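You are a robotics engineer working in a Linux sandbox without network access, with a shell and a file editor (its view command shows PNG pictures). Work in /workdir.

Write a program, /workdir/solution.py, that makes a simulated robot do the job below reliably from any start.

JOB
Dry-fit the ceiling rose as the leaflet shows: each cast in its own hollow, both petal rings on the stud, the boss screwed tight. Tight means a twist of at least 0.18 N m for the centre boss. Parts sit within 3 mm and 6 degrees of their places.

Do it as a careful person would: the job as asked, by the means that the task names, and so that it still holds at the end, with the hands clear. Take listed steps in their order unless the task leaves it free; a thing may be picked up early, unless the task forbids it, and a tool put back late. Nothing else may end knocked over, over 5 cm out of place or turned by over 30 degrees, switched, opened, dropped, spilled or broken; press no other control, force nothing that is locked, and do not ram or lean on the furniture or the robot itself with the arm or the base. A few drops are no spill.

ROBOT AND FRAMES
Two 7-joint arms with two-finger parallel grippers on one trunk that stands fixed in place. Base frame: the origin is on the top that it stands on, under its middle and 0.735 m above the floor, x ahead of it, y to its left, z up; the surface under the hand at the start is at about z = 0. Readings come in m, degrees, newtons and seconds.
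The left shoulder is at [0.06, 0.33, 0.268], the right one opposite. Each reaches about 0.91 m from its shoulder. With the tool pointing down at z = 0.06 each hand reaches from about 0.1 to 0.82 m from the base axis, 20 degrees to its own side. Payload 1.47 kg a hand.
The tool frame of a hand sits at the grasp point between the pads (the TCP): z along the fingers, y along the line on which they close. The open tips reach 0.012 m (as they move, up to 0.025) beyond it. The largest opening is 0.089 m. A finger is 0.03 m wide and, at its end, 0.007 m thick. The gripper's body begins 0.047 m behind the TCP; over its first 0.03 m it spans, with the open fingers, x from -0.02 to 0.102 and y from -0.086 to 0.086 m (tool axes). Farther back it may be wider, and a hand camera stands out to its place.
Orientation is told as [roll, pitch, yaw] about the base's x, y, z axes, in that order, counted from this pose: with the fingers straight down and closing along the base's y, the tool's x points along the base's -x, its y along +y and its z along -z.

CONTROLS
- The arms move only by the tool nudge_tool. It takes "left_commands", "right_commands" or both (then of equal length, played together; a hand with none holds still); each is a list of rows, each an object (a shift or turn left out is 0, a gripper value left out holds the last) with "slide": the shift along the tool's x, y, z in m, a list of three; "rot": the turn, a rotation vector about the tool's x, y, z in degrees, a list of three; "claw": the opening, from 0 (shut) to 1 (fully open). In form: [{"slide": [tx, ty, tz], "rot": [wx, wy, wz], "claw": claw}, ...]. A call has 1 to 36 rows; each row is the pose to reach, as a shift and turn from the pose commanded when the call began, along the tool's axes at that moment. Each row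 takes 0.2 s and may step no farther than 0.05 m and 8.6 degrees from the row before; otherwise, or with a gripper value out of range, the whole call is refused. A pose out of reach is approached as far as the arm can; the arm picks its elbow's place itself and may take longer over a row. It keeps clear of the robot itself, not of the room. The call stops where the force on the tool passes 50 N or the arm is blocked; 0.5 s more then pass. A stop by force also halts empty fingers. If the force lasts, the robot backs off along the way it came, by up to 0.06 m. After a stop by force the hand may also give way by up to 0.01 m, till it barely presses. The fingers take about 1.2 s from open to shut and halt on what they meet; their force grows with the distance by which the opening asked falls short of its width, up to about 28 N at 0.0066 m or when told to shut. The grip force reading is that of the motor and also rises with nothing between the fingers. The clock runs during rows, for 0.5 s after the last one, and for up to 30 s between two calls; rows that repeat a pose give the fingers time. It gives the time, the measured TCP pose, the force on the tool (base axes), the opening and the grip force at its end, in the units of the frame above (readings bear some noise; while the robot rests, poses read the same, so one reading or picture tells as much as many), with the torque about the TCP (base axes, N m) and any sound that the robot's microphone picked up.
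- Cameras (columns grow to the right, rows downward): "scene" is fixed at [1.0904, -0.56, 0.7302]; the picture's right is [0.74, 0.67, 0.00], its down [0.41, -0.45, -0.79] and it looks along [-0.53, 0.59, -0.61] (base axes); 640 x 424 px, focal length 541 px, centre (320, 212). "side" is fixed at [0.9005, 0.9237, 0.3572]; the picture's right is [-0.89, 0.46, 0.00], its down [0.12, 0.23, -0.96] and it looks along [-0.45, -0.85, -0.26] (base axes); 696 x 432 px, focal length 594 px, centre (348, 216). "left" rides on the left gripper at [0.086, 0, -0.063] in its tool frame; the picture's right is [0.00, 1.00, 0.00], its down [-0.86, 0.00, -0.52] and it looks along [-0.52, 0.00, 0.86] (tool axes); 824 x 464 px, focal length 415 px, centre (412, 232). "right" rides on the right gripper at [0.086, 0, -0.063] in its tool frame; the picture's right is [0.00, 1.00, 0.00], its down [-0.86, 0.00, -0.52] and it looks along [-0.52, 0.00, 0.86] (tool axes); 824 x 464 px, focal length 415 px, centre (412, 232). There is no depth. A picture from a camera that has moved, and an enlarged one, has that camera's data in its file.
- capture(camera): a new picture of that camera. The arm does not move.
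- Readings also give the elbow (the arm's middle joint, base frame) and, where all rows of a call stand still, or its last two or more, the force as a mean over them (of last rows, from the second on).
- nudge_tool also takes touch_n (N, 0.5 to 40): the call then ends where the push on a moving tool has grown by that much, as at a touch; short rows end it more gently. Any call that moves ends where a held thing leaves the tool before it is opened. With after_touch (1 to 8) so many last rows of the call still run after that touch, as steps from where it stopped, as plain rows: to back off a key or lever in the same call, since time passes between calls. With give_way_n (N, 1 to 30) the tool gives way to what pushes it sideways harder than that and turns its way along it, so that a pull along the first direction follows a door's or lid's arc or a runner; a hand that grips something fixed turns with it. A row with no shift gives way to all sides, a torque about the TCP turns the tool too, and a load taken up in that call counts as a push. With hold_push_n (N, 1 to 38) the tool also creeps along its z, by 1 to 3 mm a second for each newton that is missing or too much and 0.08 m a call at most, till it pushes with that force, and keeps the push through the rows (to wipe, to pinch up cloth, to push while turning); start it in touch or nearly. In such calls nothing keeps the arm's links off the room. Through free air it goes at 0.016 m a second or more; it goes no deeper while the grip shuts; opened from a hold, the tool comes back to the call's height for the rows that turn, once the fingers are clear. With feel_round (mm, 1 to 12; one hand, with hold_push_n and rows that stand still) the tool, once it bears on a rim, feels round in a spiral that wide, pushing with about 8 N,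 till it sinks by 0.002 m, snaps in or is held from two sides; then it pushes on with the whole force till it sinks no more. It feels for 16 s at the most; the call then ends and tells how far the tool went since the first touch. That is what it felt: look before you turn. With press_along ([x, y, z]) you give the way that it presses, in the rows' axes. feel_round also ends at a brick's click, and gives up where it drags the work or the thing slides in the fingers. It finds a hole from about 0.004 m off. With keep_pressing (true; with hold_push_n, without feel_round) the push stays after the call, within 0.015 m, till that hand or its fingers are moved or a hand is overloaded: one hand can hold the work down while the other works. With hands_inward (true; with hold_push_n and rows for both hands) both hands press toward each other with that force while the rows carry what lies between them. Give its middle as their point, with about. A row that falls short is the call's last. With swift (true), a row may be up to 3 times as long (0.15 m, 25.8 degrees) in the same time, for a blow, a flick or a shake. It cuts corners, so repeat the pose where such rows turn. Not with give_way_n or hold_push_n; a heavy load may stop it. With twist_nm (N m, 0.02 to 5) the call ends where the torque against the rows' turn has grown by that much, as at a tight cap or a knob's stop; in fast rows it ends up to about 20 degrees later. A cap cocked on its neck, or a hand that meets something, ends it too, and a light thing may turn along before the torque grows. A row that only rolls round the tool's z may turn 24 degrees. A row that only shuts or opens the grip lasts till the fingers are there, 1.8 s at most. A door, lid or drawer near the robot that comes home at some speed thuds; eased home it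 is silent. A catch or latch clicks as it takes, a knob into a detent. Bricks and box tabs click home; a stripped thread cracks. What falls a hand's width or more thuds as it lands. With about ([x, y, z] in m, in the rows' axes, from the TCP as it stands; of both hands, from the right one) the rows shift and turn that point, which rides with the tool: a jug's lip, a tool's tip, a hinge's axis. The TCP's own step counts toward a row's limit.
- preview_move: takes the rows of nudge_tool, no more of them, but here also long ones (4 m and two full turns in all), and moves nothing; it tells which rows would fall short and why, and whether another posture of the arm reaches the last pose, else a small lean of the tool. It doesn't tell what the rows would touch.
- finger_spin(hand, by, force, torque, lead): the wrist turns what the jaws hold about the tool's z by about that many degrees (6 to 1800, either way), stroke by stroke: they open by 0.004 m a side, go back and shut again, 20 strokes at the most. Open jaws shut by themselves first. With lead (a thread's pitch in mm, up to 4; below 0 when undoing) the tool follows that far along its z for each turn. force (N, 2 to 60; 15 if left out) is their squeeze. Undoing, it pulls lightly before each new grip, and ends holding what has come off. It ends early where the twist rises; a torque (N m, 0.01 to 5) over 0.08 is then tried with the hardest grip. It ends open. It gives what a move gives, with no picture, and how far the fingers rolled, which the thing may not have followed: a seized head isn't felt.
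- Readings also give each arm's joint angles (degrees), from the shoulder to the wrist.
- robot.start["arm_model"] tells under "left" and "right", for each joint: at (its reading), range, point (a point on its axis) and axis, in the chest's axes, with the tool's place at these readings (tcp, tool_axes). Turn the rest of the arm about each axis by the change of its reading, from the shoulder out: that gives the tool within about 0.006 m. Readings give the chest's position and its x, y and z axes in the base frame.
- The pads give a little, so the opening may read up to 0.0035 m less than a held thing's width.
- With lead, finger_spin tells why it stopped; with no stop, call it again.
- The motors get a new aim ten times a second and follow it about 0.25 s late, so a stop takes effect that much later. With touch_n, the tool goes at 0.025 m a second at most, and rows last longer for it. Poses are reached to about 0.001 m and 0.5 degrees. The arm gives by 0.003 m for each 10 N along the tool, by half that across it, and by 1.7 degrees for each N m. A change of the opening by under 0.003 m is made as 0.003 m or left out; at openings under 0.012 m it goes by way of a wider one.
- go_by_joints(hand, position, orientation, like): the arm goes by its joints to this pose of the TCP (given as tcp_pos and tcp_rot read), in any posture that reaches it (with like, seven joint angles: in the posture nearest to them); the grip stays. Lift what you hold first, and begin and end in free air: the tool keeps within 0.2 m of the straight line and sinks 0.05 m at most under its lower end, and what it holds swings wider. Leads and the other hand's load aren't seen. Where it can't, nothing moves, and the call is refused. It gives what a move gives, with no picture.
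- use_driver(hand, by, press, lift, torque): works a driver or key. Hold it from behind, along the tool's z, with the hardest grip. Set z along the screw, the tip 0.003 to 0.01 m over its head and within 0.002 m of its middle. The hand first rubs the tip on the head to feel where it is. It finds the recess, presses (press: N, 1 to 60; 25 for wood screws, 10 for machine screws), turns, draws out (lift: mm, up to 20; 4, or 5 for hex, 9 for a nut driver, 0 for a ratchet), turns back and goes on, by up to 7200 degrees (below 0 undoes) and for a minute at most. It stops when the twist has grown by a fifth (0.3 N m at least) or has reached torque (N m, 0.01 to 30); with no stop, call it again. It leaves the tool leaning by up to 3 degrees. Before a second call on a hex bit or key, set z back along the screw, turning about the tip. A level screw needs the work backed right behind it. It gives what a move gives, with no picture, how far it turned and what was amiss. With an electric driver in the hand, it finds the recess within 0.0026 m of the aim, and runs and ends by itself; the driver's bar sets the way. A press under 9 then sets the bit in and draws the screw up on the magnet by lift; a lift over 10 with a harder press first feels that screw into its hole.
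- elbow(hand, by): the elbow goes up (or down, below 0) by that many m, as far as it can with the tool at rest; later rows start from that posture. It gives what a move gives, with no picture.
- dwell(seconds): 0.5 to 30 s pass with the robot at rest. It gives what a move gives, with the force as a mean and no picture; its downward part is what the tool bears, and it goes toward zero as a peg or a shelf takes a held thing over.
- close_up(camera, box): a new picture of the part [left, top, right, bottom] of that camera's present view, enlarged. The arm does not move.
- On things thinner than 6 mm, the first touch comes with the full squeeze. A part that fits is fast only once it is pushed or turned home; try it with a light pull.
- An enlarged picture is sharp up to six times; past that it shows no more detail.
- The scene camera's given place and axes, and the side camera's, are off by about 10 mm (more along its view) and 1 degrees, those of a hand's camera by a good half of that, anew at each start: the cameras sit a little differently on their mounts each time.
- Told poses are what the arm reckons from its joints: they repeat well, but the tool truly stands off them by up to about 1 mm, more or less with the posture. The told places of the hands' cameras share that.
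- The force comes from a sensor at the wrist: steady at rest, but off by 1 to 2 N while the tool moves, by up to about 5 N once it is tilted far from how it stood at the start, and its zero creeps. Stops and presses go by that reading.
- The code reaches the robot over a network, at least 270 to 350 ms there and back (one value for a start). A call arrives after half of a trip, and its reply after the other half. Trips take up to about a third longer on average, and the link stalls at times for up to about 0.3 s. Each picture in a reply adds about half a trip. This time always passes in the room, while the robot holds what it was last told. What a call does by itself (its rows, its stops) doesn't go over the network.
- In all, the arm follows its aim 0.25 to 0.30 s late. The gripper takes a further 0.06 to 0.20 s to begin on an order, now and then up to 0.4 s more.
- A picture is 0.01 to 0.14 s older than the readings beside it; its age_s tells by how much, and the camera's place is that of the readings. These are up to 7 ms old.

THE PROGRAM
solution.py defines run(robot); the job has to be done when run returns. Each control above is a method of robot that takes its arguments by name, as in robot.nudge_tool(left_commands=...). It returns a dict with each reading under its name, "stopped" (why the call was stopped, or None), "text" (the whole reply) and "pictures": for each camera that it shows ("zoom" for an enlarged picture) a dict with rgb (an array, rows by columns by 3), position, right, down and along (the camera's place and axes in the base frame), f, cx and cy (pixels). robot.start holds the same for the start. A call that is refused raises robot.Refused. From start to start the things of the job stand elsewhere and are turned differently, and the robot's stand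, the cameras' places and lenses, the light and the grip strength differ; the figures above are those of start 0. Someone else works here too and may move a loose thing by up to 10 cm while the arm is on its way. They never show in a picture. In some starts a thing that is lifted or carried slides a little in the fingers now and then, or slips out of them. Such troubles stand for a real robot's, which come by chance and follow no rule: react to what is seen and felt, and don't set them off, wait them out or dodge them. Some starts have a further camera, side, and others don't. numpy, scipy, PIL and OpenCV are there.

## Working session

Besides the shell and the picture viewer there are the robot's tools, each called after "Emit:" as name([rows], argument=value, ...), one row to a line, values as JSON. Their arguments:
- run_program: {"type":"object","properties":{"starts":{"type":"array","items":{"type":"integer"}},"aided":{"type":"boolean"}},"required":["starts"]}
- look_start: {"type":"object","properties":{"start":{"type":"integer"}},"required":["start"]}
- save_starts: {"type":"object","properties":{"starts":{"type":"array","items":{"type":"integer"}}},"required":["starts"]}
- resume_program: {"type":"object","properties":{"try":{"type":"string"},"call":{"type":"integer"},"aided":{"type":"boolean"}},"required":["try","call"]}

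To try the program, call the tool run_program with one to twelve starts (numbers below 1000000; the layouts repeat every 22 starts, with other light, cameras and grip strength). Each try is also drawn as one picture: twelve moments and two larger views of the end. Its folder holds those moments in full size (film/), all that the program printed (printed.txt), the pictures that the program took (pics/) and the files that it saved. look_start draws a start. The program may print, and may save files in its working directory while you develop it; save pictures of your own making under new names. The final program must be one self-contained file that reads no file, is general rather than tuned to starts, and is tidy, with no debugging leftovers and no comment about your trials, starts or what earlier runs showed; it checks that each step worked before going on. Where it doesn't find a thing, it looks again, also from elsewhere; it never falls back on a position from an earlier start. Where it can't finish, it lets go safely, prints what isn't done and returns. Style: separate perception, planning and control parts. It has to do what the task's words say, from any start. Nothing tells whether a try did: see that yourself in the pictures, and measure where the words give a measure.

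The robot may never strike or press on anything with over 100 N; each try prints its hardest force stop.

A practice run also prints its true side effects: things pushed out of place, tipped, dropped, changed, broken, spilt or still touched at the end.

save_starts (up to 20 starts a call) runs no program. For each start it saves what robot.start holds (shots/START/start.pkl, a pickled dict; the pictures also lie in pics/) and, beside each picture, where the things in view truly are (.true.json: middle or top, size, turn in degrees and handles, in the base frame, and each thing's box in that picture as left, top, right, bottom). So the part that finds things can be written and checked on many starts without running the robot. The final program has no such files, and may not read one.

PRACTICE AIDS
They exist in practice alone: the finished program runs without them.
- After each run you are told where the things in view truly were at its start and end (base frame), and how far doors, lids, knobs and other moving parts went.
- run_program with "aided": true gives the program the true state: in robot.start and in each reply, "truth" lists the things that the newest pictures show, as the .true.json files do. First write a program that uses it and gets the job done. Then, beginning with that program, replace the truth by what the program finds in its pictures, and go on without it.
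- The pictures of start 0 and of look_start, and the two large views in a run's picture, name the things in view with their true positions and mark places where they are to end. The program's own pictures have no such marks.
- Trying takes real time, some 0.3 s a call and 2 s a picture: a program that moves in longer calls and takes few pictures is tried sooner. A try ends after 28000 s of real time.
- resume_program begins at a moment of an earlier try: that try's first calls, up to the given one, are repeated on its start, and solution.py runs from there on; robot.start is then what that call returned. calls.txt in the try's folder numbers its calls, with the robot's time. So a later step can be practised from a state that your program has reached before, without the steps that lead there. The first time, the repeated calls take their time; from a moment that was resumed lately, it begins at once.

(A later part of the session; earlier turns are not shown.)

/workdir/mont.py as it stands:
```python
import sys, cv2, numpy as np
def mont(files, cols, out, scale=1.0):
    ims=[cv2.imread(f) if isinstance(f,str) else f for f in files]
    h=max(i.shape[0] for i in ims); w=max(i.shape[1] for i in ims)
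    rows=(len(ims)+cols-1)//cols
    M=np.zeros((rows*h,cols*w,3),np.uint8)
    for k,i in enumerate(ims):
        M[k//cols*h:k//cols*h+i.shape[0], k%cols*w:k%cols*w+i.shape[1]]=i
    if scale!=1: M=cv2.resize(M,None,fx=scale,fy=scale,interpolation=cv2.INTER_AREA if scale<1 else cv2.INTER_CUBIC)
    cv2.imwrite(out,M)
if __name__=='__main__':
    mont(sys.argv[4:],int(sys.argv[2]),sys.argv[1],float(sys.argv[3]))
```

```bash
cd /workdir && ls && wc -l src/* && cat build.py && cat lg && ./lg 027 'XXXX' 220 | head -40
```

```text
__pycache__
build.py
dev
lg
lst.py
mont.py
ortho.py
pics
runs
shots
solution.py
src
start0
view
   115 src/a_geometry.py
   241 src/b_shapes.py
   200 src/c_vision.py
   149 src/d_bench.py
   284 src/e_parts.py
   100 src/f_kinematics.py
   312 src/g_paths.py
   255 src/h_grasps.py
   107 src/j_control.py
   353 src/k_job.py
  2116 total
"""python build.py          -> tidy self-contained solution.py
   python build.py dev      -> self-contained snapshot with logging hooks
   python build.py RUN K    -> the same, resuming from checkpoint K of RUN"""
import glob, re, sys, ast
src=''.join(open(f).read() for f in sorted(glob.glob('/workdir/src/[a-z]_*.py')))
if len(sys.argv)==1:
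    out=[]
    for l in src.split('\n'):
        if re.match(r'\s*(if \w+: )?(log|mark|checkpoint)\(',l) or 'INJECT(' in l: continue
        out.append(l)
    src=re.sub(r'\n{4,}','\n\n\n','\n'.join(out))
    assert not re.search(r'(?<![\w.])(log|mark|tw|checkpoint)\(',src)
else:
    src+='\n\n'+open('/workdir/dev/hooks.py').read()
    if len(sys.argv)>2:
        extra=sys.argv[3] if len(sys.argv)>3 else 'pass'
        src+=f'''
def _run(robot):
    job=Job(robot); restore(job,{sys.argv[1]!r},{sys.argv[2]}); {extra}
    job.assemble(); job.finish(); print(job.left_to_do())
'''
ast.parse(src); open('/workdir/solution.py','w').write(src); print(len(src.split('\n')),'lines')
#!/bin/bash
f=runs/$1/log.txt; [ -f $f ] || f=$(ls runs/$1*/log.txt | head -1)
grep -v '   #' $f | grep -v "${2:-XXXX}" | cut -c1-${3:-170}
[  22] corner [ 0.1667 -0.3516  0.2628]
[  25] 7
[  25] [ 64.4768 -27.265    0.     142.066   60.9858  32.4364 100.4639] [[ 0.9848 -0.0151 -0.173   0.2255]
 [-0.1736 -0.0858 -0.9811 -0.018 ]
 [-0.      0.9962 -0.0872  0.3124]
 [ 0.      0.      0.      1.    ]]
[  28] STEP 55 model gap 19 None [-8.2 55.5  0.6 46.1 -0.6 50.8  0.1] 10
[  30] STEP 62 model gap 6 None [-8.2 61.9  0.5 40.1 -0.6 50.   0.1] 12
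[  31] STEP 66 model gap -1 None [-8.1 66.6  0.5 34.6 -0.5 50.8  0.2] 14
[  33] STEP 69 model gap -7 None [-8.1 69.5  0.5 31.5 -0.5 50.8  0.1] 16
[  35] STEP 72 model gap -12 stopped (right hand): the arm was blocked (upper arm on something outside); the commanded pose is now the measured one [-8.1 69.1  0.4 33.4 -0.5 49.5  0.1] 18
```

```bash
cd /workdir && cat dev/hooks.py dev/lib.py
```

```text
# development only: logging of calls and pictures
import pickle, time, sys, glob
LOG=open('log.txt','w',buffering=1); T0=time.time(); SHOTS=[]
np.set_printoptions(precision=4,suppress=True,linewidth=200)
def log(*a): print('[%4.0f]'%(time.time()-T0),*a,file=LOG)
_call=Hands.call
def call(self,control,**kw):
    hand=kw.get('hand') or ('left' if 'left_commands' in kw else 'right'); t0=self.readings['time']
    try: r=_call(self,control,**kw)
    except Hitch as e: log('   REFUSED',control,hand,e,np.round(kw.get('like',0))); raise
    R=self.readings; x=''
    if 'like' in kw: x='dq %s err %s'%(np.round(self.joints(hand)-kw['like'])[:3],np.round((self.tool(hand)[:3,3]-kw['position'])*1000,1))
    else: x=str({k:(v if not k.endswith('commands') else (len(v),np.round(v[-1].get('slide',0),4).tolist(),v[-1].get('claw'))) for k,v in kw.items()})
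    log('   #%d'%self.robot_calls(),control[:5],hand[0],'%.1fs'%(R['time']-t0),np.round(self.joints(hand)).astype(int).tolist(),R[hand+'_tcp_pos'],'op',R[hand+'_opening'],R[hand+'_grip_force'],'F',R[hand+'_force'],x,r or '')
    if 'sound' in R['text'] or 'hear' in R['text']: log('      TEXT',' | '.join(l for l in R['text'].split('\n') if not l.startswith(('left_','right_','chest','time'))))
    return r
NC=[0]
def robot_calls(self): NC[0]+=1; return NC[0]
Hands.call=call; Hands.robot_calls=robot_calls
_vi=View.__init__
def vi(self,picture,mount_error=np.eye(4),tool=None,opening=FULL_OPENING):
    _vi(self,picture,mount_error,tool,opening); self.id=len(SHOTS)
    p={k:v for k,v in picture.items() if k!='rgb'}; p['png']=cv2.imencode('.jpg',picture['rgb'],[cv2.IMWRITE_JPEG_QUALITY,97,cv2.IMWRITE_JPEG_SAMPLING_FACTOR,cv2.IMWRITE_JPEG_SAMPLING_FACTOR_444])[1]
    SHOTS.append(dict(picture=p,mount=mount_error,tool=tool,opening=opening))
View.__init__=vi
_look=Hands.look
def look(self,camera):
    self.robot=Spy(self.robot); v=_look(self,camera); T=self.robot.last.get('truth'); self.robot=self.robot.robot
    SHOTS[v.id]['cam']=camera; SHOTS[v.id]['truth']=T; log('   #%d'%self.robot_calls(),'view',v.id,camera)
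    if T and v.tool is not None:
        t=min(T,key=lambda t:np.linalg.norm(np.array(t['centre'])-v.tool[:3,3])); c=apply(inverse(v.tool),np.array([t['centre']]))[0]
        if np.linalg.norm(c)<.045: log('      TRUE in tool',t['name'],np.round(c*1000,1),'yaw %.1f'%((t['yaw']-yaw_of(v.tool)+180)%360-180),'tilt',t['tilt'])
    return v
class Spy:
    def __init__(s,robot): s.robot=robot
    def __getattr__(s,n):
        def f(**kw): s.last=getattr(s.robot,n)(**kw); return s.last
        return f
Hands.look=look
def dump(job,**kw):
    b=job.bench
    pickle.dump(dict(shots=SHOTS,marks=MARKS,mount=job.hands.mount_error,joints={h:job.hands.joints(h) for h in HANDS},bench=b and dict(plate=b.plate,mat=b.mat,leaflet=b.leaflet,parts=[(p.shape.name,p.pose,p.score,p.seat) for p in b.parts]),**kw),open('dump.pkl','wb'))
MARKS=[]
def mark(view,part,plate=None): MARKS.append((len(SHOTS)-1 if view is None else view.id,part.shape.name,part.pose,plate))
def tw(a,b): return np.round(twist_between(a,b,a[:3,3])*[1e3,1e3,1e3,57.3,57.3,57.3],1)

CHECKS={}
def packp(p): return (p.shape.name,p.pose,p.score,p.seat)
def checkpoint(job):
    b=job.bench; l=job.load
    CHECKS[NC[0]]=dict(plate=b.plate,mat=b.mat,leaflet=b.leaflet,parts=[packp(p) for p in b.parts],mount=dict(job.hands.mount_error),active=job.active,load=l and (l.hand,packp(l.part),l.width))
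    log('CHECK',NC[0]); pickle.dump(CHECKS,open('checks.pkl','wb'))
def restore(job,run,k):
    c=pickle.load(open(glob.glob(f'/workdir/runs/{run}*/checks.pkl')[0],'rb'))[k]; N={s.name:s for s in SEATS}
    un=lambda n,p,sc,se: Part(N[n],p,sc,se)
    job.bench=Bench(c['plate'],c['mat'],c['leaflet'],0.003,[un(*p) for p in c['parts']]); job.hands.mount_error=c['mount']; job.active=c['active']; NC[0]=k
    if c['load']: job.load=Load(c['load'][0],un(*c['load'][1]),c['load'][2])

RNG=np.random.default_rng(1); ERR=0
def INJECT(goal):
    if not ERR: return goal
    e=at_height(arc(ERR*MM,RNG.uniform(0,360,1)),0)[0]; log('INJECT',e*1000); return shifted(goal,e)

JOBS=[]; _ji=Job.__init__
def ji(self,robot): _ji(self,robot); JOBS.append(self)
Job.__init__=ji; _run=run
def run(robot):
    try: _run(robot)
    finally: dump(JOBS[-1])
import sys, glob, pickle, time, json
sys.path.insert(0,'/workdir'); sys.path.insert(0,'/workdir/dev')
for _f in sorted(glob.glob('/workdir/src/[a-z]_*.py')): exec(compile(open(_f).read(),_f,'exec'))
from mont import mont
np.set_printoptions(precision=4,suppress=True,linewidth=170)
def start(s): return pickle.load(open(f'/workdir/shots/{s}/start.pkl','rb'))
def canvas(v,g=0.7): return np.ascontiguousarray((255*(v.levels[0][...,::-1].clip(0,255)/255.)**g).astype('u1'))
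def draw(im,v,shape,pose,col=None,k=1,off=(0,0),r=1):
    e=shape.edges(pose,v.eye); P=apply(pose,e.points); uv=v.project(P)[0]; ok=v.shows(P)
    for u,c,t in zip(uv[ok],e.contrast[ok],e.trust[ok]):
        cc=col or ((0,255,0) if abs(c)>.3 and t==1 else (0,255,255) if abs(c)>.3 else (255,0,255))
        cv2.circle(im,tuple(np.round(((u-off+.5)*k-.5)*16).astype(int)),int(r*16),cc,-1,cv2.LINE_AA,4)
    return im
def crop(v,shape,pose,size=300,half=None,dr=True):
    c,d=v.project(apply(pose,shape.middle[None])); c=c[0]; h=(half or shape.radius*1.25)*v.f/d[0]
    k=size/2/h; off=c-h
    M=np.array([[k,0,(-off[0]+.5)*k-.5],[0,k,(-off[1]+.5)*k-.5]])
    im=cv2.warpAffine(canvas(v),M,(size,size),flags=cv2.INTER_CUBIC)
    return draw(im,v,shape,pose,k=k,off=off,r=0.8) if dr else im
def label(im,t,y=14): cv2.putText(im,t,(3,y),0,0.45,(0,255,255),1,cv2.LINE_AA); return im
BYNAME={s.name:s for s in SEATS}
def load(run):
    d=pickle.load(open(glob.glob(f'/workdir/runs/{run}*/dump.pkl')[0],'rb')); b=d['bench']
    d['B']=Bench(b['plate'],b['mat'],b['leaflet'],0.003,[Part(BYNAME[n],p,sc,se) for n,p,sc,se in b['parts']]); return d
def getview(d,k):
    s=d['shots'][k]; p=dict(s['picture']); p['rgb']=cv2.imdecode(p['png'],1)
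    v=View(p,d['mount'].get(s.get('cam'),np.eye(4)),s['tool'],s['opening']); v.id=k; return v
def survey_run(s): return '010_start11/' if s==11 else (f'011_start{s}/' if 1<=s<=10 else f'012_start{s}/')
def loads(s):
    d=pickle.load(open(f'/workdir/runs/{survey_run(s)}dump.pkl','rb')); b=d['bench']
    d['B']=Bench(b['plate'],b['mat'],b['leaflet'],0.003,[]); d['views']=[getview(d,k) for k in d['survey']]; return d
def truth(s):
    out={}
    for f in sorted(glob.glob(f'/workdir/shots/{s}/pics/*.true.json')):
        for t in json.load(open(f))['things']: out[(t['name'],tuple(t['centre']))]=t
    return list(out.values())
def true_middle(p):
    return apply(p.pose,p.shape.middle[None])[0]
def compare(parts,T):
    rows=[]; used=set()
    for t in T:
        c=np.array(t['centre']); k=min(range(len(parts)),key=lambda k:np.linalg.norm(parts[k].middle-c)); p=parts[k]; e=(p.middle-c)*1000
        if np.linalg.norm(e)>15: rows.append(f"MISSING {t['name']} {c} tilt {t['tilt']}"); continue
        used.add(k); dy=0 if p.shape.is_round else (yaw_of(p.pose)-t['yaw']+180)%360-180; dt=tilt_of(p.pose)-t['tilt']
        if not t['name'].startswith(p.shape.name) or np.abs(e).max()>2.5 or abs(dy)>4 or abs(dt)>5 or p.score<.6:
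            rows.append(f"{t['name']} {c} tilt {t['tilt']} -> {p.shape.name} sc {p.score:.2f} e {np.round(e,1)} dyaw {dy:.0f} dtilt {dt:.0f}")
    rows.append(' | '.join(f"{p.shape.name[:5]} {np.round(p.middle,3)} t{tilt_of(p.pose):.0f} sc {p.score:.2f}" for k,p in sorted(enumerate(parts),key=lambda x:x[1].shape.name) if k not in used))
    return rows
def loadp(s):
    d=loads(s); m,ps=pickle.load(open(f'/workdir/view/parts{s}.pkl','rb')); d['B'].mat=m; d['B'].parts=[Part(BYNAME[n],p,sc) for n,p,sc in ps]; return d
def nearest(B,xy): return min(B.parts,key=lambda p:np.linalg.norm(p.middle[:2]-xy))
def log(*a): print('  ',*a)
def tw(a,b): return np.round(twist_between(a,b,a[:3,3])*[1e3,1e3,1e3,57.3,57.3,57.3],1)
def bench_at(run,k):
    C=pickle.load(open(glob.glob(f'/workdir/runs/{run}*/checks.pkl')[0],'rb')); c=C[k]
    return Bench(c['plate'],c['mat'],c['leaflet'],0.003,[Part(BYNAME[n],p,sc,se) for n,p,sc,se in c['parts']])
```

```bash
cd /workdir && cat src/a_geometry.py src/b_shapes.py
```

```text
"""Dry-fit a ceiling rose in the leaflet's order: broad leaves, slim leaves, flowers and beaded
borders into their hollows, the large and the small petal ring onto the stud, and the boss tight.

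The file has five parts: geometry and the things' shapes, perception, planning, control, the job.
Lengths are in metres and angles in degrees; a pose is a 4 x 4 matrix in the base frame.
"""
import contextlib
import functools
import itertools
from dataclasses import dataclass, field, replace

import cv2
import numpy as np
from scipy.optimize import least_squares
from scipy.sparse.csgraph import dijkstra
from scipy.spatial.transform import Rotation

# ======================================================================================
# Geometry
# ======================================================================================

MM = 0.001
EX, EY, EZ = np.eye(3)
HANDS = ("left", "right")


def unit(v):
    return v / np.maximum(np.linalg.norm(v, axis=-1, keepdims=True), 1e-12)


def turn(axis, degrees):
    """Rotation matrices about one axis, for one angle or an array of them."""
    x, y, z = axis
    cross = np.array([[0, -z, y], [z, 0, -x], [-y, x, 0]])
    angle = np.radians(np.asarray(degrees, float))[..., None, None]
    return np.eye(3) + np.sin(angle) * cross + (1 - np.cos(angle)) * (cross @ cross)


def make_pose(position=(0, 0, 0), rotation=np.eye(3)):
    position, rotation = np.asarray(position, float), np.asarray(rotation, float)
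    pose = np.zeros(np.broadcast_shapes(position.shape[:-1], rotation.shape[:-2]) + (4, 4))
    pose[..., :3, :3], pose[..., :3, 3], pose[..., 3, 3] = rotation, position, 1
    return pose


def flat_pose(x, y, z, yaw):
    return make_pose(np.stack(np.broadcast_arrays(x, y, z), -1), turn(EZ, yaw))


def inverse(pose):
    back = np.swapaxes(pose[..., :3, :3], -1, -2)
    return make_pose(-(back @ pose[..., :3, 3:])[..., 0], back)


def apply(pose, points):
    """Points (n x 3) carried by a pose, or by each of a stack of poses."""
    return points @ np.swapaxes(pose[..., :3, :3], -1, -2) + pose[..., None, :3, 3]


def shifted(pose, shift):
    moved = np.array(pose)
    moved[..., :3, 3] += shift
    return moved


def twisted(pose, twist, pivot):
    """The pose after a small motion: a shift, and a turn (radians) about the pivot."""
    rotation = Rotation.from_rotvec(twist[3:]).as_matrix()
    return make_pose(pivot + twist[:3] - rotation @ pivot, rotation) @ pose


def rotation_vector(rotation):
    return Rotation.from_matrix(rotation).as_rotvec()


def angle_between(a, b):
    return np.degrees(np.arccos(np.clip(np.sum(unit(a) * unit(b), -1), -1, 1)))


def tilt_of(pose):
    return angle_between(pose[..., :3, 2], EZ)


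def yaw_of(pose):
    return np.degrees(np.arctan2(pose[..., 1, 0], pose[..., 0, 0]))


def close_poses(poses, pose, distance, degrees):
    """Whether poses lie within a distance and a turn of a pose."""
    cosine = (np.sum(poses[..., :3, :3] * pose[:3, :3], (-1, -2)) - 1) / 2
    return (np.linalg.norm(poses[..., :3, 3] - pose[:3, 3], axis=-1) < distance) & (cosine > np.cos(np.radians(degrees)))


def arc(radius, degrees):
    angle = np.radians(degrees)
    return radius * np.stack([np.cos(angle), np.sin(angle)], -1)


def circle(radius, count=36):
    return arc(radius, np.arange(count) * 360 / count)


def at_height(outline, z):
    return np.c_[outline, np.broadcast_to(z, len(outline))]


def box_corners(low, high):
    return np.array(list(itertools.product(*zip(low, high))), float)


def box_distance(points, low, high):
    """Signed distance of points from a box along the axes."""
    outside = np.maximum(np.asarray(low) - points, points - np.asarray(high))
    return np.linalg.norm(np.maximum(outside, 0), axis=-1) + np.minimum(outside.max(-1), 0)



# ======================================================================================
# The things' shapes (drawn in millimetres)
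# ======================================================================================

MAT_TOP = 9 * MM
PLATE_TOP = 26 * MM
PLATE_RADIUS = 155 * MM
HOLLOW_DEPTH = 5 * MM
STUD_HEIGHT = 40 * MM
THREAD_PITCH = 1 * MM
THREAD_TURNS = 4
MAT_SIZE = np.array([0.36, 0.90])
LEAFLET_SIZE = np.array([0.30, 0.41])
LEAFLET_LEAN = 30


def along_segments(starts, ends, spacing):
    """Points spread over segments, the segments' directions there, and their numbers."""
    counts = np.maximum(1, np.round(np.linalg.norm(ends - starts, axis=1) / spacing)).astype(int)
    which = np.repeat(np.arange(len(starts)), counts)
    share = np.concatenate([(np.arange(count) + 0.5) / count for count in counts])
    steps = (ends - starts)[which]
    return starts[which] + share[:, None] * steps, unit(steps), which


@dataclass
class Edges:
    """Edge points of a thing in its own frame. Contrast is positive where the side to the
    left of the tangent is the brighter one, and near 0 where that can't be foretold."""
    points: np.ndarray
    tangents: np.ndarray
    contrast: np.ndarray
    trust: np.ndarray


class Sheet:
    """A flat thing, told from what is round it by a tint (weights of red, green and blue)."""

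    def __init__(self, outlines, tint, spacing):
        corners = [at_height(outline, 0) for outline in outlines]
        ahead = [np.roll(outline, -1, 0) for outline in corners]
        self.points, self.tangents, _ = along_segments(np.vstack(corners), np.vstack(ahead), spacing)
        self.inward = np.cross(EZ, self.tangents)
        self.tint = np.array(tint, np.float32)
        self.middle = np.zeros(3)

    def edges(self, pose, eye):
        ones = np.ones(len(self.points))
        return Edges(self.points, self.tangents, ones, ones)


class Solid:
    """A white part, made of lofts: stacks of (outline, height). Its body is known exactly,
    its relief roughly. It stands on z = 0 and points along x."""

    CELL = 0.4 * MM
    STEPS = np.array([1, 1.8, 2.8, 4, 5.5, 7, 9, 12, 15, 19, 24, 30, 38]) * MM
    tint = None

    def __init__(self, name, body, relief=(), hole=0, grip_lines=(), wall=14, petals=0):
        self.name, self.wall, self.petals = name, wall * MM, petals
        self.grip_lines = [(np.array([x, y, 0]) * MM, way, width * MM) for x, y, way, width in grip_lines]
        self.is_round = not grip_lines
        self.likenesses = (petals or 12) if self.is_round else 1  # turns in which it sits alike
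        self.slides = [np.eye(4)]  # moves that leave it looking much the same
        lofts = [np.array([at_height(*level) for level in loft]) * MM for loft in (body, *relief)]
        self.corners = np.vstack([loft.reshape(-1, 3) for loft in lofts])
        self.low, self.high = self.corners.min(0), self.corners.max(0)
        self.middle = (self.low + self.high) / 2
        self.radius = np.linalg.norm(self.corners - self.middle, axis=1).max()
        self._draw_heights(lofts, hole)
        table = [self._loft_edges(loft, 0.3 if k else 1.0) for k, loft in enumerate(lofts)]
        table[1:] = [rows[rows[:, 2] > rows[0, 2] + 0.5 * MM] for rows in table[1:]]
        if hole:
            bore = np.array([at_height(circle(hole * MM, 16)[::-1], z) for z in (0, self.high[2])])
            table.append(self._loft_edges(bore, 1.0))
        table = np.vstack(table)
        self.points, self.tangents, self.left, self.right = np.split(table[:, :12], 4, axis=1)
        self.trust = table[:, 12]
        self.crease = (angle_between(self.left, self.right) > 60) & (self.trust == 1)
        self.skin, self.skin_normals = self._spread_over_skin()
        self.petal_rings = [(share * self.high[0], self.high[2] - 1.5 * MM) for share in (0.5, 0.6, 0.7)]
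        outside = np.vstack([self.points, self.corners])
        self.shell = outside[np.unique(np.round(outside / (7 * MM)), axis=0, return_index=True)[1]]

    @staticmethod
    def _loft_edges(rings, trust):
        """Rows of point, tangent, the normals of the faces left and right of it, and trust."""
        ahead = np.roll(rings, -1, 1)
        walls = unit(np.cross(ahead[1:] - rings[:-1], rings[1:] - ahead[:-1]))
        cap = np.broadcast_to(EZ, walls[:1].shape)
        starts, ends, left, right = (np.concatenate(pieces).reshape(-1, 3) for pieces in (
            (rings, rings[:-1]), (ahead, rings[1:]),
            (walls, cap, np.roll(walls, 1, 1)), (-cap, walls, walls)))
        points, tangents, which = along_segments(starts, ends, 2 * MM)
        return np.c_[points, tangents, left[which], right[which], np.full(len(points), trust)]

    def _cells(self, xy):
        return (xy - self.low[:2]) / self.CELL + 3

    def _draw_heights(self, lofts, hole):
        self.heights = np.zeros((self._cells(self.high[:2])[::-1] + 4).astype(int), np.float32)
        slices = [a + (b - a) * share for loft in lofts for a, b in zip(loft, loft[1:])
                  for share in np.linspace(0, 1, 7)]
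        slices.sort(key=lambda ring: ring[0, 2])
        for ring in slices + [at_height(circle(hole * MM), 0)] * bool(hole):
            outline = np.round(self._cells(ring[:, :2]) * 16).astype(np.int32)
            cv2.fillPoly(self.heights, [outline], float(ring[0, 2]), shift=4)
        self.core = cv2.erode(self.heights, np.ones((5, 5))) - 0.4 * MM

    def _spread_over_skin(self):
        """Points all over the surface, with normals as long as the areas that they stand for."""
        stride = int(np.sqrt(np.count_nonzero(self.heights) / 70))
        inside = (self.heights > 0).astype(np.float32)
        smooth = cv2.blur(self.heights, (stride, stride)) / (cv2.blur(inside, (stride, stride)) + 1e-6)
        slope_y, slope_x = np.gradient(smooth, self.CELL)
        rows, columns = (stride * k + stride // 2 for k in np.nonzero(inside[stride // 2::stride, stride // 2::stride]))
        xy = (np.c_[columns, rows] - 3) * self.CELL + self.low[:2]
        area = (stride * self.CELL) ** 2
        tops = np.c_[-slope_x[rows, columns], -slope_y[rows, columns], np.ones(len(xy))] * area
        foot = np.flatnonzero((self.points[:, 2] == 0) & (self.trust == 1))
        length = np.linalg.norm(np.diff(self.points[foot], axis=0), axis=1).clip(0, 4 * MM).mean()
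        foot = foot[::2]
        sides = self.left[foot] * length * self.wall
        points = [at_height(xy, self.heights[rows, columns]), at_height(xy, 0),
                  self.points[foot] + 0.25 * self.wall * EZ, self.points[foot] + 0.75 * self.wall * EZ]
        return np.vstack(points), np.vstack([tops, np.tile(-EZ * area, (len(xy), 1)), sides, sides])

    def _meets_itself(self, points, directions):
        probes = points[:, None] + directions[:, None] * self.STEPS[:, None]
        cells = np.round(self._cells(probes[..., :2])).astype(int)
        rows, columns = self.core.shape
        roof = self.core[cells[..., 1].clip(0, rows - 1), cells[..., 0].clip(0, columns - 1)]
        return ((probes[..., 2] > 0.4 * MM) & (probes[..., 2] < roof)).any(1)

    def edges(self, pose, eye):
        """The outline and the creases that show from the eye, lit from above.
        Of a part that is down in a hollow, the plate hides the foot."""
        to_eye = unit(pose[:3, :3].T @ (eye - pose[:3, 3]) - self.points)
        left, right = (np.sum(face * to_eye, 1) > 0 for face in (self.left, self.right))
        k = np.flatnonzero((left != right) | (left & right & self.crease))
        hidden = self._meets_itself(self.points[k], to_eye[k])
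        hidden |= (left != right)[k] & self._meets_itself(self.points[k], -to_eye[k])
        k = k[~hidden]
        light = [faces[k] * np.clip(1.4 * normals[k] @ pose[2, :3], 0, 1)
                 for faces, normals in ((left, self.left), (right, self.right))]
        sunk = abs(pose[2, 3] - PLATE_TOP + HOLLOW_DEPTH) < 2.4 * MM and pose[2, 2] > 0.998
        points = np.maximum(self.points[k], (-1, -1, sunk * HOLLOW_DEPTH))
        return Edges(points, self.tangents[k], light[0] - light[1], self.trust[k])

    def lowest(self, rotation):
        """How far the part reaches below its origin in these attitudes."""
        return (rotation[..., 2, :] @ self.corners.T).min(-1)


def leaf_outline(xs, half_widths):
    side = np.c_[xs, half_widths]
    return np.vstack([side * [1, -1], side[::-1]])


def band_outline(inner, outer, half_angle):
    angles = np.linspace(-half_angle, half_angle, 17)
    return np.vstack([arc(outer, angles), arc(inner, angles[::-1])])


def turned_shape(profile, count=36, centre=(0, 0)):
    return [(circle(radius, count) + centre, z) for radius, z in profile]


def leaf(name, outline, pillow, grip_x):
    length, width = np.ptp(outline, axis=0)
    relief = [(outline * scale, z) for *scale, z in pillow]
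    return Solid(name, [(outline, 0), (outline, 14)], [relief],
                 grip_lines=[(grip_x, 0, 90, width), (0, 0, 0, length)])


def petal_ring(name, radius, hub, petals):
    relief = turned_shape([(radius - 1.5, 8), (radius - 4, 10.5), (0.68 * radius, 12), (hub, 12)])
    return Solid(name, turned_shape([(radius, 0), (radius, 8)], 48),
                 [relief, turned_shape([(hub, 11), (hub, 13)], 24)], hole=3.6, wall=8, petals=petals)


def beaded_border():
    outline = band_outline(126, 144, 32) - (135, 0)
    bead = [(5.8, 14), (5.1, 17), (3.3, 19), (1, 20)]
    beads = [turned_shape(bead, 10, centre - (135, 0)) for centre in arc(135, (np.arange(12) - 5.5) * 64 / 12)]
    lines = [(*(arc(134.55, angle) - (135, 0)), angle, 18.9) for angle in (0, -8, 8, -16, 16, -25, 25)]
    border = Solid("beaded border", [(outline, 0), (outline, 14)], beads, grip_lines=lines)
    border.slides = [flat_pose(*(arc(135 * MM, angle) - (135 * MM, 0)), 0, angle) for angle in (0, -3, 3, -6, 6)]
    border.trust *= np.where(border.trust < 1, 0.4, np.where(np.abs(border.tangents[:, 0]) > 0.8, 4, 1))
    return border


BROAD_LEAF = leaf("broad leaf", leaf_outline([-37, -29.8, -10.4, 5.8, 22.4, 37], [7.5, 11.4, 19.3, 21, 15.1, 2.2]),
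                  [(1, 1, 14), (0.92, 0.78, 17), (0.55, 0.4, 20)], 2)
SLIM_LEAF = leaf("slim leaf", leaf_outline([-26, -20.5, -7.4, 4.2, 16, 26], [3.8, 5.9, 9.66, 10.5, 7.5, 1.1]),
                 [(1, 1, 14), (0.86, 0.8, 17.5), (0.45, 0.5, 20.3)], 1)
FLOWER = Solid("flower", turned_shape([(15, 0), (15, 14)]),
               [turned_shape([(14, 14), (12.5, 16.3), (9, 18), (2, 19)], 24)], petals=6)
BORDER = beaded_border()
LARGE_RING = petal_ring("large petal ring", 29, 12.2, 12)
SMALL_RING = petal_ring("small petal ring", 20, 8.4, 8)
BOSS = Solid("boss", turned_shape([(13.1, 0), (13.7, 3), (13.6, 13), (12.7, 18), (10, 23), (6.5, 27),
                                   (3.5, 29), (0.5, 30)], 24), wall=17)

QUARTERS = np.arange(4) * 90
SEATS = {  # in the plate's frame, in the order of the leaflet's steps
    BROAD_LEAF: flat_pose(*arc(76 * MM, QUARTERS).T, -HOLLOW_DEPTH, QUARTERS),
    SLIM_LEAF: flat_pose(*arc(73 * MM, QUARTERS + 45).T, -HOLLOW_DEPTH, QUARTERS + 45),
    FLOWER: flat_pose(*arc(131 * MM, QUARTERS + 45).T, -HOLLOW_DEPTH, QUARTERS + 45),
    BORDER: flat_pose(*arc(135 * MM, QUARTERS).T, -HOLLOW_DEPTH, QUARTERS),
    LARGE_RING: flat_pose(0, 0, 1 * MM, 0)[None],
    SMALL_RING: flat_pose(0, 0, 15 * MM, 0)[None],
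    BOSS: flat_pose(0, 0, 29 * MM + THREAD_TURNS * THREAD_PITCH, 0)[None],  # where it meets the thread
}


def on_stud(shape):
    return len(SEATS[shape]) == 1


def plate_sheet():
    hollows = [
        (leaf_outline([38.2, 48.8, 65, 82, 99, 113.6], [7.9, 13.5, 20, 21.8, 15.7, 2.6]), 0),
        (leaf_outline([46.2, 56.8, 65.7, 77.2, 89.3, 99.5], [4.5, 8, 10.5, 11.3, 8.2, 1.5]), 45),
        (circle(15.8, 24) + (131, 0), 45),
        (band_outline(125.2, 144.8, 32.32), 0)]
    outlines = [outline[::-1] @ turn(EZ, angle + quarter)[:2, :2].T * MM
                for outline, angle in hollows for quarter in QUARTERS]
    return Sheet([circle(PLATE_RADIUS, 120), *outlines], (-0.3, 0, 1), 6 * MM)


def rectangle(size):
    return np.array([[-1, -1], [1, -1], [1, 1], [-1, 1]]) * size / 2


PLATE = plate_sheet()
MAT = Sheet([rectangle(MAT_SIZE)[::-1]], (1, 0, -0.7), 12 * MM)
LEAFLET = Sheet([rectangle(LEAFLET_SIZE)], (-0.3, 0, 1), 8 * MM)
```

```bash
cd /workdir && cat src/c_vision.py src/d_bench.py
```

```text
# ======================================================================================
# Perception: pictures, and fitting a shape to them
# ======================================================================================

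FULL_OPENING = 0.0887
CAMERA_IN_TOOL = make_pose((0.086, 0, -0.063), turn(EY, -31.17) @ turn(EZ, 90))


def fingertip(opening):
    """How far the fingertips reach beyond the TCP; they swing on links as they close."""
    open_angle = np.radians(40.15)
    angle = np.arcsin(np.sin(open_angle) - (FULL_OPENING - opening) / 0.11)
    return 0.0124 + 0.055 * (np.cos(angle) - np.cos(open_angle))


def finger_boxes(opening):
    """The fingers and their links as boxes (low and high corner) in the tool frame."""
    tip, half = fingertip(opening), opening / 2
    one = np.array([[(-0.015, half, tip - 0.010), (0.015, half + 0.007, tip)],
                    [(-0.015, half, tip - 0.042), (0.015, half + 0.013, tip - 0.010)],
                    [(-0.020, half, -0.070), (0.020, half + 0.034, tip - 0.040)]])
    other = one * (1, -1, 1)
    other[:, :, 1] = other[:, ::-1, 1]
    return np.vstack([one, other])


class View:
    """One picture, with the camera's pose and, for a hand's camera, the fingers in the way."""

    def __init__(self, picture, mount_error=np.eye(4), tool=None, opening=FULL_OPENING):
        axes = Rotation.from_matrix(np.c_[picture["right"], picture["down"], picture["along"]])
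        self.told = make_pose(picture["position"], axes.as_matrix())
        self.pose = self.told @ mount_error
        self.f, self.centre = picture["f"], np.array([picture["cx"], picture["cy"]]) - 0.5
        self.levels = [cv2.GaussianBlur(np.asarray(picture["rgb"], np.float32), (0, 0), 0.7)]
        self.size = np.array(self.levels[0].shape[1::-1])
        self.tool, self.opening = tool, opening

    @property
    def eye(self):
        return self.pose[:3, 3]

    def project(self, points):
        """Pixels and depths of points."""
        local = (points - self.eye) @ self.pose[:3, :3]
        depth = np.maximum(local[..., 2], 1e-3)
        return local[..., :2] / depth[..., None] * self.f + self.centre, depth

    def rays(self, pixels):
        flat = (np.asarray(pixels, float) - self.centre) / self.f
        return flat @ self.pose[:3, :2].T + self.pose[:3, 2]

    def on_level(self, pixels, z):
        rays = self.rays(pixels)
        return self.eye + rays * ((z - self.eye[2]) / np.minimum(rays[..., 2], -1e-3))[..., None]

    def colours(self, pixels, level=0):
        """Colours at an (n x m x 2) array of pixels, from a picture halved so many times."""
        while len(self.levels) <= level:
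            self.levels.append(cv2.pyrDown(self.levels[-1]))
        where = (pixels / 2 ** level).clip(-9, 9999).astype(np.float32)
        return cv2.remap(self.levels[level], where, None, cv2.INTER_LINEAR, borderMode=cv2.BORDER_REPLICATE)

    def frames(self, pixels, margin=2):
        return np.all((pixels > margin) & (pixels < self.size - 1 - margin), -1)

    def shows(self, points):
        """Which points lie in the picture and not behind the hand's own fingers."""
        seen = self.frames(self.project(points)[0])
        if self.tool is not None:
            seen &= ~behind_fingers(apply(inverse(self.tool), self.eye[None])[0],
                                    apply(inverse(self.tool), points), self.opening)
        return seen

    def cover(self, parts):
        """A mask of the pixels that these parts take up, with a rim to spare."""
        mask = np.zeros(self.size[::-1], np.uint8)
        for part in parts:
            pixels, depth = self.project(apply(part.pose, part.shape.skin))
            for pixel, radius in zip(pixels[depth > 0.03], 4.5 * MM * self.f / depth[depth > 0.03]):
                cv2.circle(mask, np.round(pixel).astype(int), int(radius), 1, -1)
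        return mask


def behind_fingers(eye, points, opening):
    """Whether the sight lines from an eye to points (tool frame) pass through a finger."""
    boxes = finger_boxes(opening + 2 * MM) + np.array([[-1, 0, -1], [1, 0, 1]]) * 2 * MM
    crossing = (boxes - eye) / (points - eye + 1e-9)[..., None, None, :]
    enters, leaves = crossing.min(-2).max(-1), crossing.max(-2).min(-1)
    return np.any((enters < leaves) & (enters < 1), -1)


def tinted(colours, tint):
    """One channel: by the tint's weights, or without one the whiteness."""
    return colours.min(-1) if tint is None else colours @ tint


@dataclass
class Sightings:
    """Where a picture shows a shape's edges, across their expected places."""
    points: np.ndarray
    across: np.ndarray
    offset: np.ndarray
    pixel: np.ndarray
    strength: np.ndarray
    weight: np.ndarray
    sure: np.ndarray


def sight_edges(view, shape, pose, reach, mask, trust=1.0):
    """Look for each edge point of the shape within a reach of where the pose puts it."""
    edges = shape.edges(pose, view.eye)
    points = apply(pose, edges.points)
    pixels, depth = view.project(points)
    k = np.flatnonzero(view.shows(points))
    k = k[mask[tuple(np.round(pixels[k]).astype(int).T[::-1])] == 0]
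    if len(k) < 5:
        return None
    points, pixels, depth, contrast = points[k], pixels[k], depth[k], edges.contrast[k]
    run = view.project(points + 1e-4 * edges.tangents[k] @ pose[:3, :3].T)[0] - pixels
    length = np.linalg.norm(run, axis=1) * depth / view.f / 1e-4
    left = unit(run[:, ::-1] * (1, -1))

    span = np.maximum(reach * view.f / depth, 1.5)
    level = int(np.clip(np.ceil(np.log2(np.median(span) / 6)), 0, 4))
    stride = 2 ** level / 2
    count = int(np.ceil(np.median(span) / stride)) + 3
    steps = np.arange(-count, count + 1) * stride
    colours = view.colours(pixels[:, None] + steps[:, None] * left[:, None], level)
    values = tinted(colours, shape.tint)
    sure = np.abs(contrast) > 0.3
    rise = np.where(sure[:, None], (values[:, 4:] - values[:, :-4]) * np.sign(contrast)[:, None],
                    np.linalg.norm(colours[:, 4:] - colours[:, :-4], axis=-1))
    rise /= np.maximum(values[:, 4:], values[:, :-4]).clip(0) + 15
    steps = steps[2:-2]
    peaks = (rise[:, 1:-1] >= rise[:, :-2]) & (rise[:, 1:-1] > rise[:, 2:])
    merit = peaks * rise[:, 1:-1].clip(0) * np.exp(-0.5 * (steps[1:-1] / span[:, None]) ** 2)
    best, rows = merit.argmax(1) + 1, np.arange(len(k))
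    before, peak, after = (rise[rows, best + shift] for shift in (-1, 0, 1))
    offset = steps[best] + stride * (0.5 * (before - after) / np.minimum(before - 2 * peak + after, -1e-6)).clip(-1, 1)
    strength = np.where(merit.max(1) > 0, (peak / 0.22).clip(0, 1), 0)

    flat = (pixels - view.centre) / view.f
    across = np.c_[left, -np.sum(left * flat, 1)] @ view.pose[:3, :3].T
    weight = trust * edges.trust[k] * length * np.where(sure, 1, 0.3)
    return Sightings(points, across, offset * depth / view.f, depth / view.f, strength, weight, sure)


@dataclass
class Fit:
    pose: np.ndarray
    score: float = 0.0
    count: float = 0.0
    information: np.ndarray = None


def twist_between(start, end, pivot):
    """The shift of the pivot and the turn (radians) that lead from one pose to the other."""
    motion = end @ inverse(start)
    return np.r_[apply(motion, pivot[None])[0] - pivot, rotation_vector(motion[:3, :3])]


def fit_shape(shape, pose, views, reach, slack, axes=np.eye(3), in_front=(), riders=()):
    """Move a shape till its edges lie on the pictures' edges. They are sought within the reach
    at first, then ever closer. Slack tells by how many millimetres and degrees the given pose
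    may be off along and about the axes. Riders are parts that sit on the shape with a little play.
    The score is the share of the edges that were found."""
    start = pose
    sigma = np.r_[np.array(slack[:3]) * MM, np.radians(slack[3:])]
    stiffness = np.kron(np.eye(2), axes.T) / sigma[:, None]
    prior = stiffness.T @ stiffness
    hidden = [view.cover(in_front) for view in views]
    pieces = [(view, shape, np.eye(4), mask | view.cover(riders), 1) for view, mask in zip(views, hidden)]
    pieces += [(view, rider.shape, inverse(pose) @ rider.pose, mask, 0.12) for view, mask in zip(views, hidden)
               for rider in riders if view.shows(rider.middle[None])[0]]
    finest = (0.7 if len(views) == 1 else 1.2) * MM
    reaches = [*np.geomspace(reach, finest, 2 + int(2 * np.log2(reach / finest))), finest]
    for reach in reaches:
        found = [sight_edges(view, piece, pose @ place, reach, mask, trust) for view, piece, place, mask, trust in pieces]
        found = [vars(sightings).values() for sightings in found if sightings is not None]
        if not found:
            return Fit(pose)
        seen = Sightings(*map(np.concatenate, zip(*found)))
        pivot = apply(pose, shape.middle[None])[0]
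        slope = np.c_[seen.across, np.cross(seen.points - pivot, seen.across)]
        noise = np.hypot(0.5 * seen.pixel, 0.35 * reach)
        drift = twist_between(start, pose, pivot)
        miss = seen.offset
        for width in (3, 1.5, 1, 1):
            weight = seen.weight * seen.strength ** 2 / (noise ** 2 + (miss / width) ** 2) / 2
            weight /= 1 + (miss / noise / width / 2) ** 2
            information = slope.T @ (slope * weight[:, None])
            twist = np.linalg.solve(information + prior, slope.T @ (weight * seen.offset) - prior @ drift)
            miss = seen.offset - slope @ twist
        pose = twisted(pose, twist, pivot)
    met = seen.strength * np.exp(-0.5 * (miss / np.hypot(0.7 * seen.pixel, 0.5 * finest)) ** 2)
    share = seen.weight * np.where(seen.sure, 1, 0.3)
    return Fit(pose, share @ met / (share.sum() + 1), seen.weight @ met, information)


# ======================================================================================
# Perception: the plate, the mat and the leaflet
# ======================================================================================

LEAFLET_ON_FOOT = make_pose(3 * MM * EZ, turn(EY, 90 - LEAFLET_LEAN)) @ make_pose((-LEAFLET_SIZE[0] / 2, 0, 0))
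PLATE_RIM = Sheet([circle(PLATE_RADIUS, 60)], PLATE.tint, 1)


@dataclass(eq=False)
class Part:
    shape: Solid
    pose: np.ndarray
    score: float = 1.0
    seat: int = None
    sighting: View = None

    @property
    def middle(self):
        return apply(self.pose, self.shape.middle[None])[0]


@dataclass
class Bench:
    """What is known of the table: where the fixtures are, to within a doubt, and the parts."""
    plate: np.ndarray
    mat: np.ndarray
    leaflet: np.ndarray
    doubt: float
    parts: list = field(default_factory=list)

    def ground(self, points, spread=0.0):
        """The height of the table, mat or plate under points, the last two grown by a spread."""
        return np.where(self.over_plate(points, spread), PLATE_TOP, np.where(self.over_mat(points, spread), MAT_TOP, 0))

    def over_mat(self, points, spread=0.0):
        return np.all(np.abs((points - self.mat[:3, 3]) @ self.mat[:3, :2]) < MAT_SIZE / 2 + spread, -1)

    def over_plate(self, points, spread=0.0):
        return np.linalg.norm(points[..., :2] - self.plate[:2, 3], axis=-1) < PLATE_RADIUS + spread

    def move_plate(self, plate):
        motion = levelled(plate, PLATE_TOP) @ inverse(self.plate)
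        self.plate = motion @ self.plate
        for part in self.parts:
            part.pose = part.pose if part.seat is None else motion @ part.pose

    def seat_pose(self, shape, seat):
        return self.plate @ SEATS[shape][seat]

    def free_seats(self, shape):
        taken = [part.seat for part in self.parts if part.shape is shape]
        return [seat for seat in range(len(SEATS[shape])) if seat not in taken]

    def loose(self, shape=None):
        return [part for part in self.parts if shape in (None, part.shape) and part.seat is None]

    def seated(self):
        return [part for part in self.parts if part.seat is not None]

    def others(self, part):
        return [other for other in self.parts if other is not part]


def levelled(pose, z):
    return flat_pose(pose[0, 3], pose[1, 3], z, yaw_of(pose))


def pose_grid(centre, shifts, yaws):
    """Poses shifted level from a centre pose and turned about the vertical through it."""
    x, y, yaw = (values.ravel() for values in np.meshgrid(shifts, shifts, yaws))
    return make_pose(centre[:3, 3] + np.c_[x, y, 0 * x], turn(EZ, yaw) @ centre[:3, :3])


def best_sheet_pose(sheet, views, poses, gap):
    """Of many poses, the one that puts the sheet's tint inside its outline and none outside."""
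    some = slice(None, None, max(1, len(sheet.points) // 150))
    merit = np.zeros(len(poses))
    for view, batch in itertools.product(views, np.array_split(np.arange(len(poses)), 1 + len(poses) // 4000)):
        level = int(np.clip(np.log2(gap * view.f / np.linalg.norm(poses[0, :3, 3] - view.eye)) - 1, 0, 3))
        sides = [view.project(apply(poses[batch], sheet.points[some] + side * sheet.inward[some]))[0]
                 for side in (gap, -gap)]
        inner, outer = (tinted(view.colours(pixels, level), sheet.tint).clip(0) for pixels in sides)
        step = ((inner - outer) / (np.maximum(inner, outer) + 30)).clip(-0.3, 0.5)
        merit[batch] += np.mean(step * view.frames(sides[0]) * view.frames(sides[1]), 1)
    return poses[merit.argmax()]


def search_sheet(sheet, views, poses, gap):
    pose = best_sheet_pose(sheet, views, poses, gap)
    for size in (gap, gap / 2):
        near = pose_grid(pose, np.linspace(-1.5, 1.5, 7) * size, np.linspace(-1, 1, 9) * size / (2 * MM))
        pose = best_sheet_pose(sheet, views, near, size / 2)
    return pose


def find_plate(view, guess, span, in_front=()):
    """Search the plate within a span of a guess. Of its four like turns, take the guess's."""
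    pose = best_sheet_pose(PLATE_RIM, [view], pose_grid(guess, np.arange(-span, span, 0.012), [0]), 12 * MM)
    pose = search_sheet(PLATE, [view], pose_grid(pose, np.linspace(-18, 18, 10) * MM, np.arange(-44, 45, 4)), 5 * MM)
    fit = fit_shape(PLATE, pose, [view], 4 * MM, (20, 20, 20, 2, 2, 5), in_front=in_front)
    return fit if fit.score > 0.45 and fit.count > 100 else None


def find_mat(views, plate):
    poses = pose_grid(levelled(plate, MAT_TOP), np.linspace(-0.048, 0.048, 9), np.arange(0, 180, 3))
    mat = fit_shape(MAT, search_sheet(MAT, views, poses, 10 * MM), views, 6 * MM, (20, 20, 0.3, 0.05, 0.05, 3)).pose
    return flat_pose(*mat[:2, 3], MAT_TOP, yaw_of(mat) + 180 * (mat[:3, 0] @ mat[:3, 3] < 0))


def find_leaflet(views, mat):
    """The leaflet stands behind the mat. Its pose is that of the middle of its lower edge."""
    behind = mat @ make_pose((-MAT_SIZE[0] / 2 - 0.06, 0, -MAT_TOP)) @ LEAFLET_ON_FOOT
    poses = pose_grid(behind, np.linspace(-0.16, 0.16, 29), np.arange(-15, 16, 3))
    fit = fit_shape(LEAFLET, search_sheet(LEAFLET, views, poses, 10 * MM), views, 8 * MM, (20, 20, 1, 0.5, 0.5, 3))
    return levelled(fit.pose @ inverse(LEAFLET_ON_FOOT), 0)


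def first_impression(view):
    """The bench roughly, from a camera whose own place is only roughly known."""
    fit = find_plate(view, flat_pose(0.5, 0, PLATE_TOP, 0), 0.45)
    if fit is None:
        return None
    plate = levelled(fit.pose, PLATE_TOP)
    view.pose = plate @ inverse(fit.pose) @ view.pose
    mat = find_mat([view], plate)
    return Bench(plate, mat, find_leaflet([view], mat), doubt=0.035)


def calibrate_camera(sights):
    """How a hand's camera truly sits on its mount, and where the plate is, from pairs of
    a view with its told pose and the plate as fitted in it."""
    first = levelled(sights[0][1].pose, PLATE_TOP)
    arm_error = np.diag(np.r_[[0.4 * MM] * 3, np.radians([0.06] * 3)] ** 2)
    scales = [np.linalg.cholesky(np.linalg.inv(np.linalg.inv(fit.information) + arm_error)).T for _, fit in sights]
    sigma = np.r_[4 * MM, 4 * MM, 7 * MM, np.radians([0.6] * 3), 0.1, 0.1, 0.5 * MM, np.radians([0.1, 0.1, 10])]

    def unpack(x):
        return twisted(np.eye(4), x[:6], np.zeros(3)), twisted(first, x[6:], first[:3, 3])

    def misses(scaled):
        mount_error, plate = unpack(scaled * sigma)
        rows = [scale @ twist_between(fit.pose, view.told @ inverse(view.told @ mount_error) @ plate, fit.pose[:3, 3])
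                for (view, fit), scale in zip(sights, scales)]
        return np.concatenate([*rows, scaled])

    mount_error, plate = unpack(least_squares(misses, np.zeros(12), loss="soft_l1", f_scale=3).x * sigma)
    return mount_error, levelled(plate, PLATE_TOP)
```

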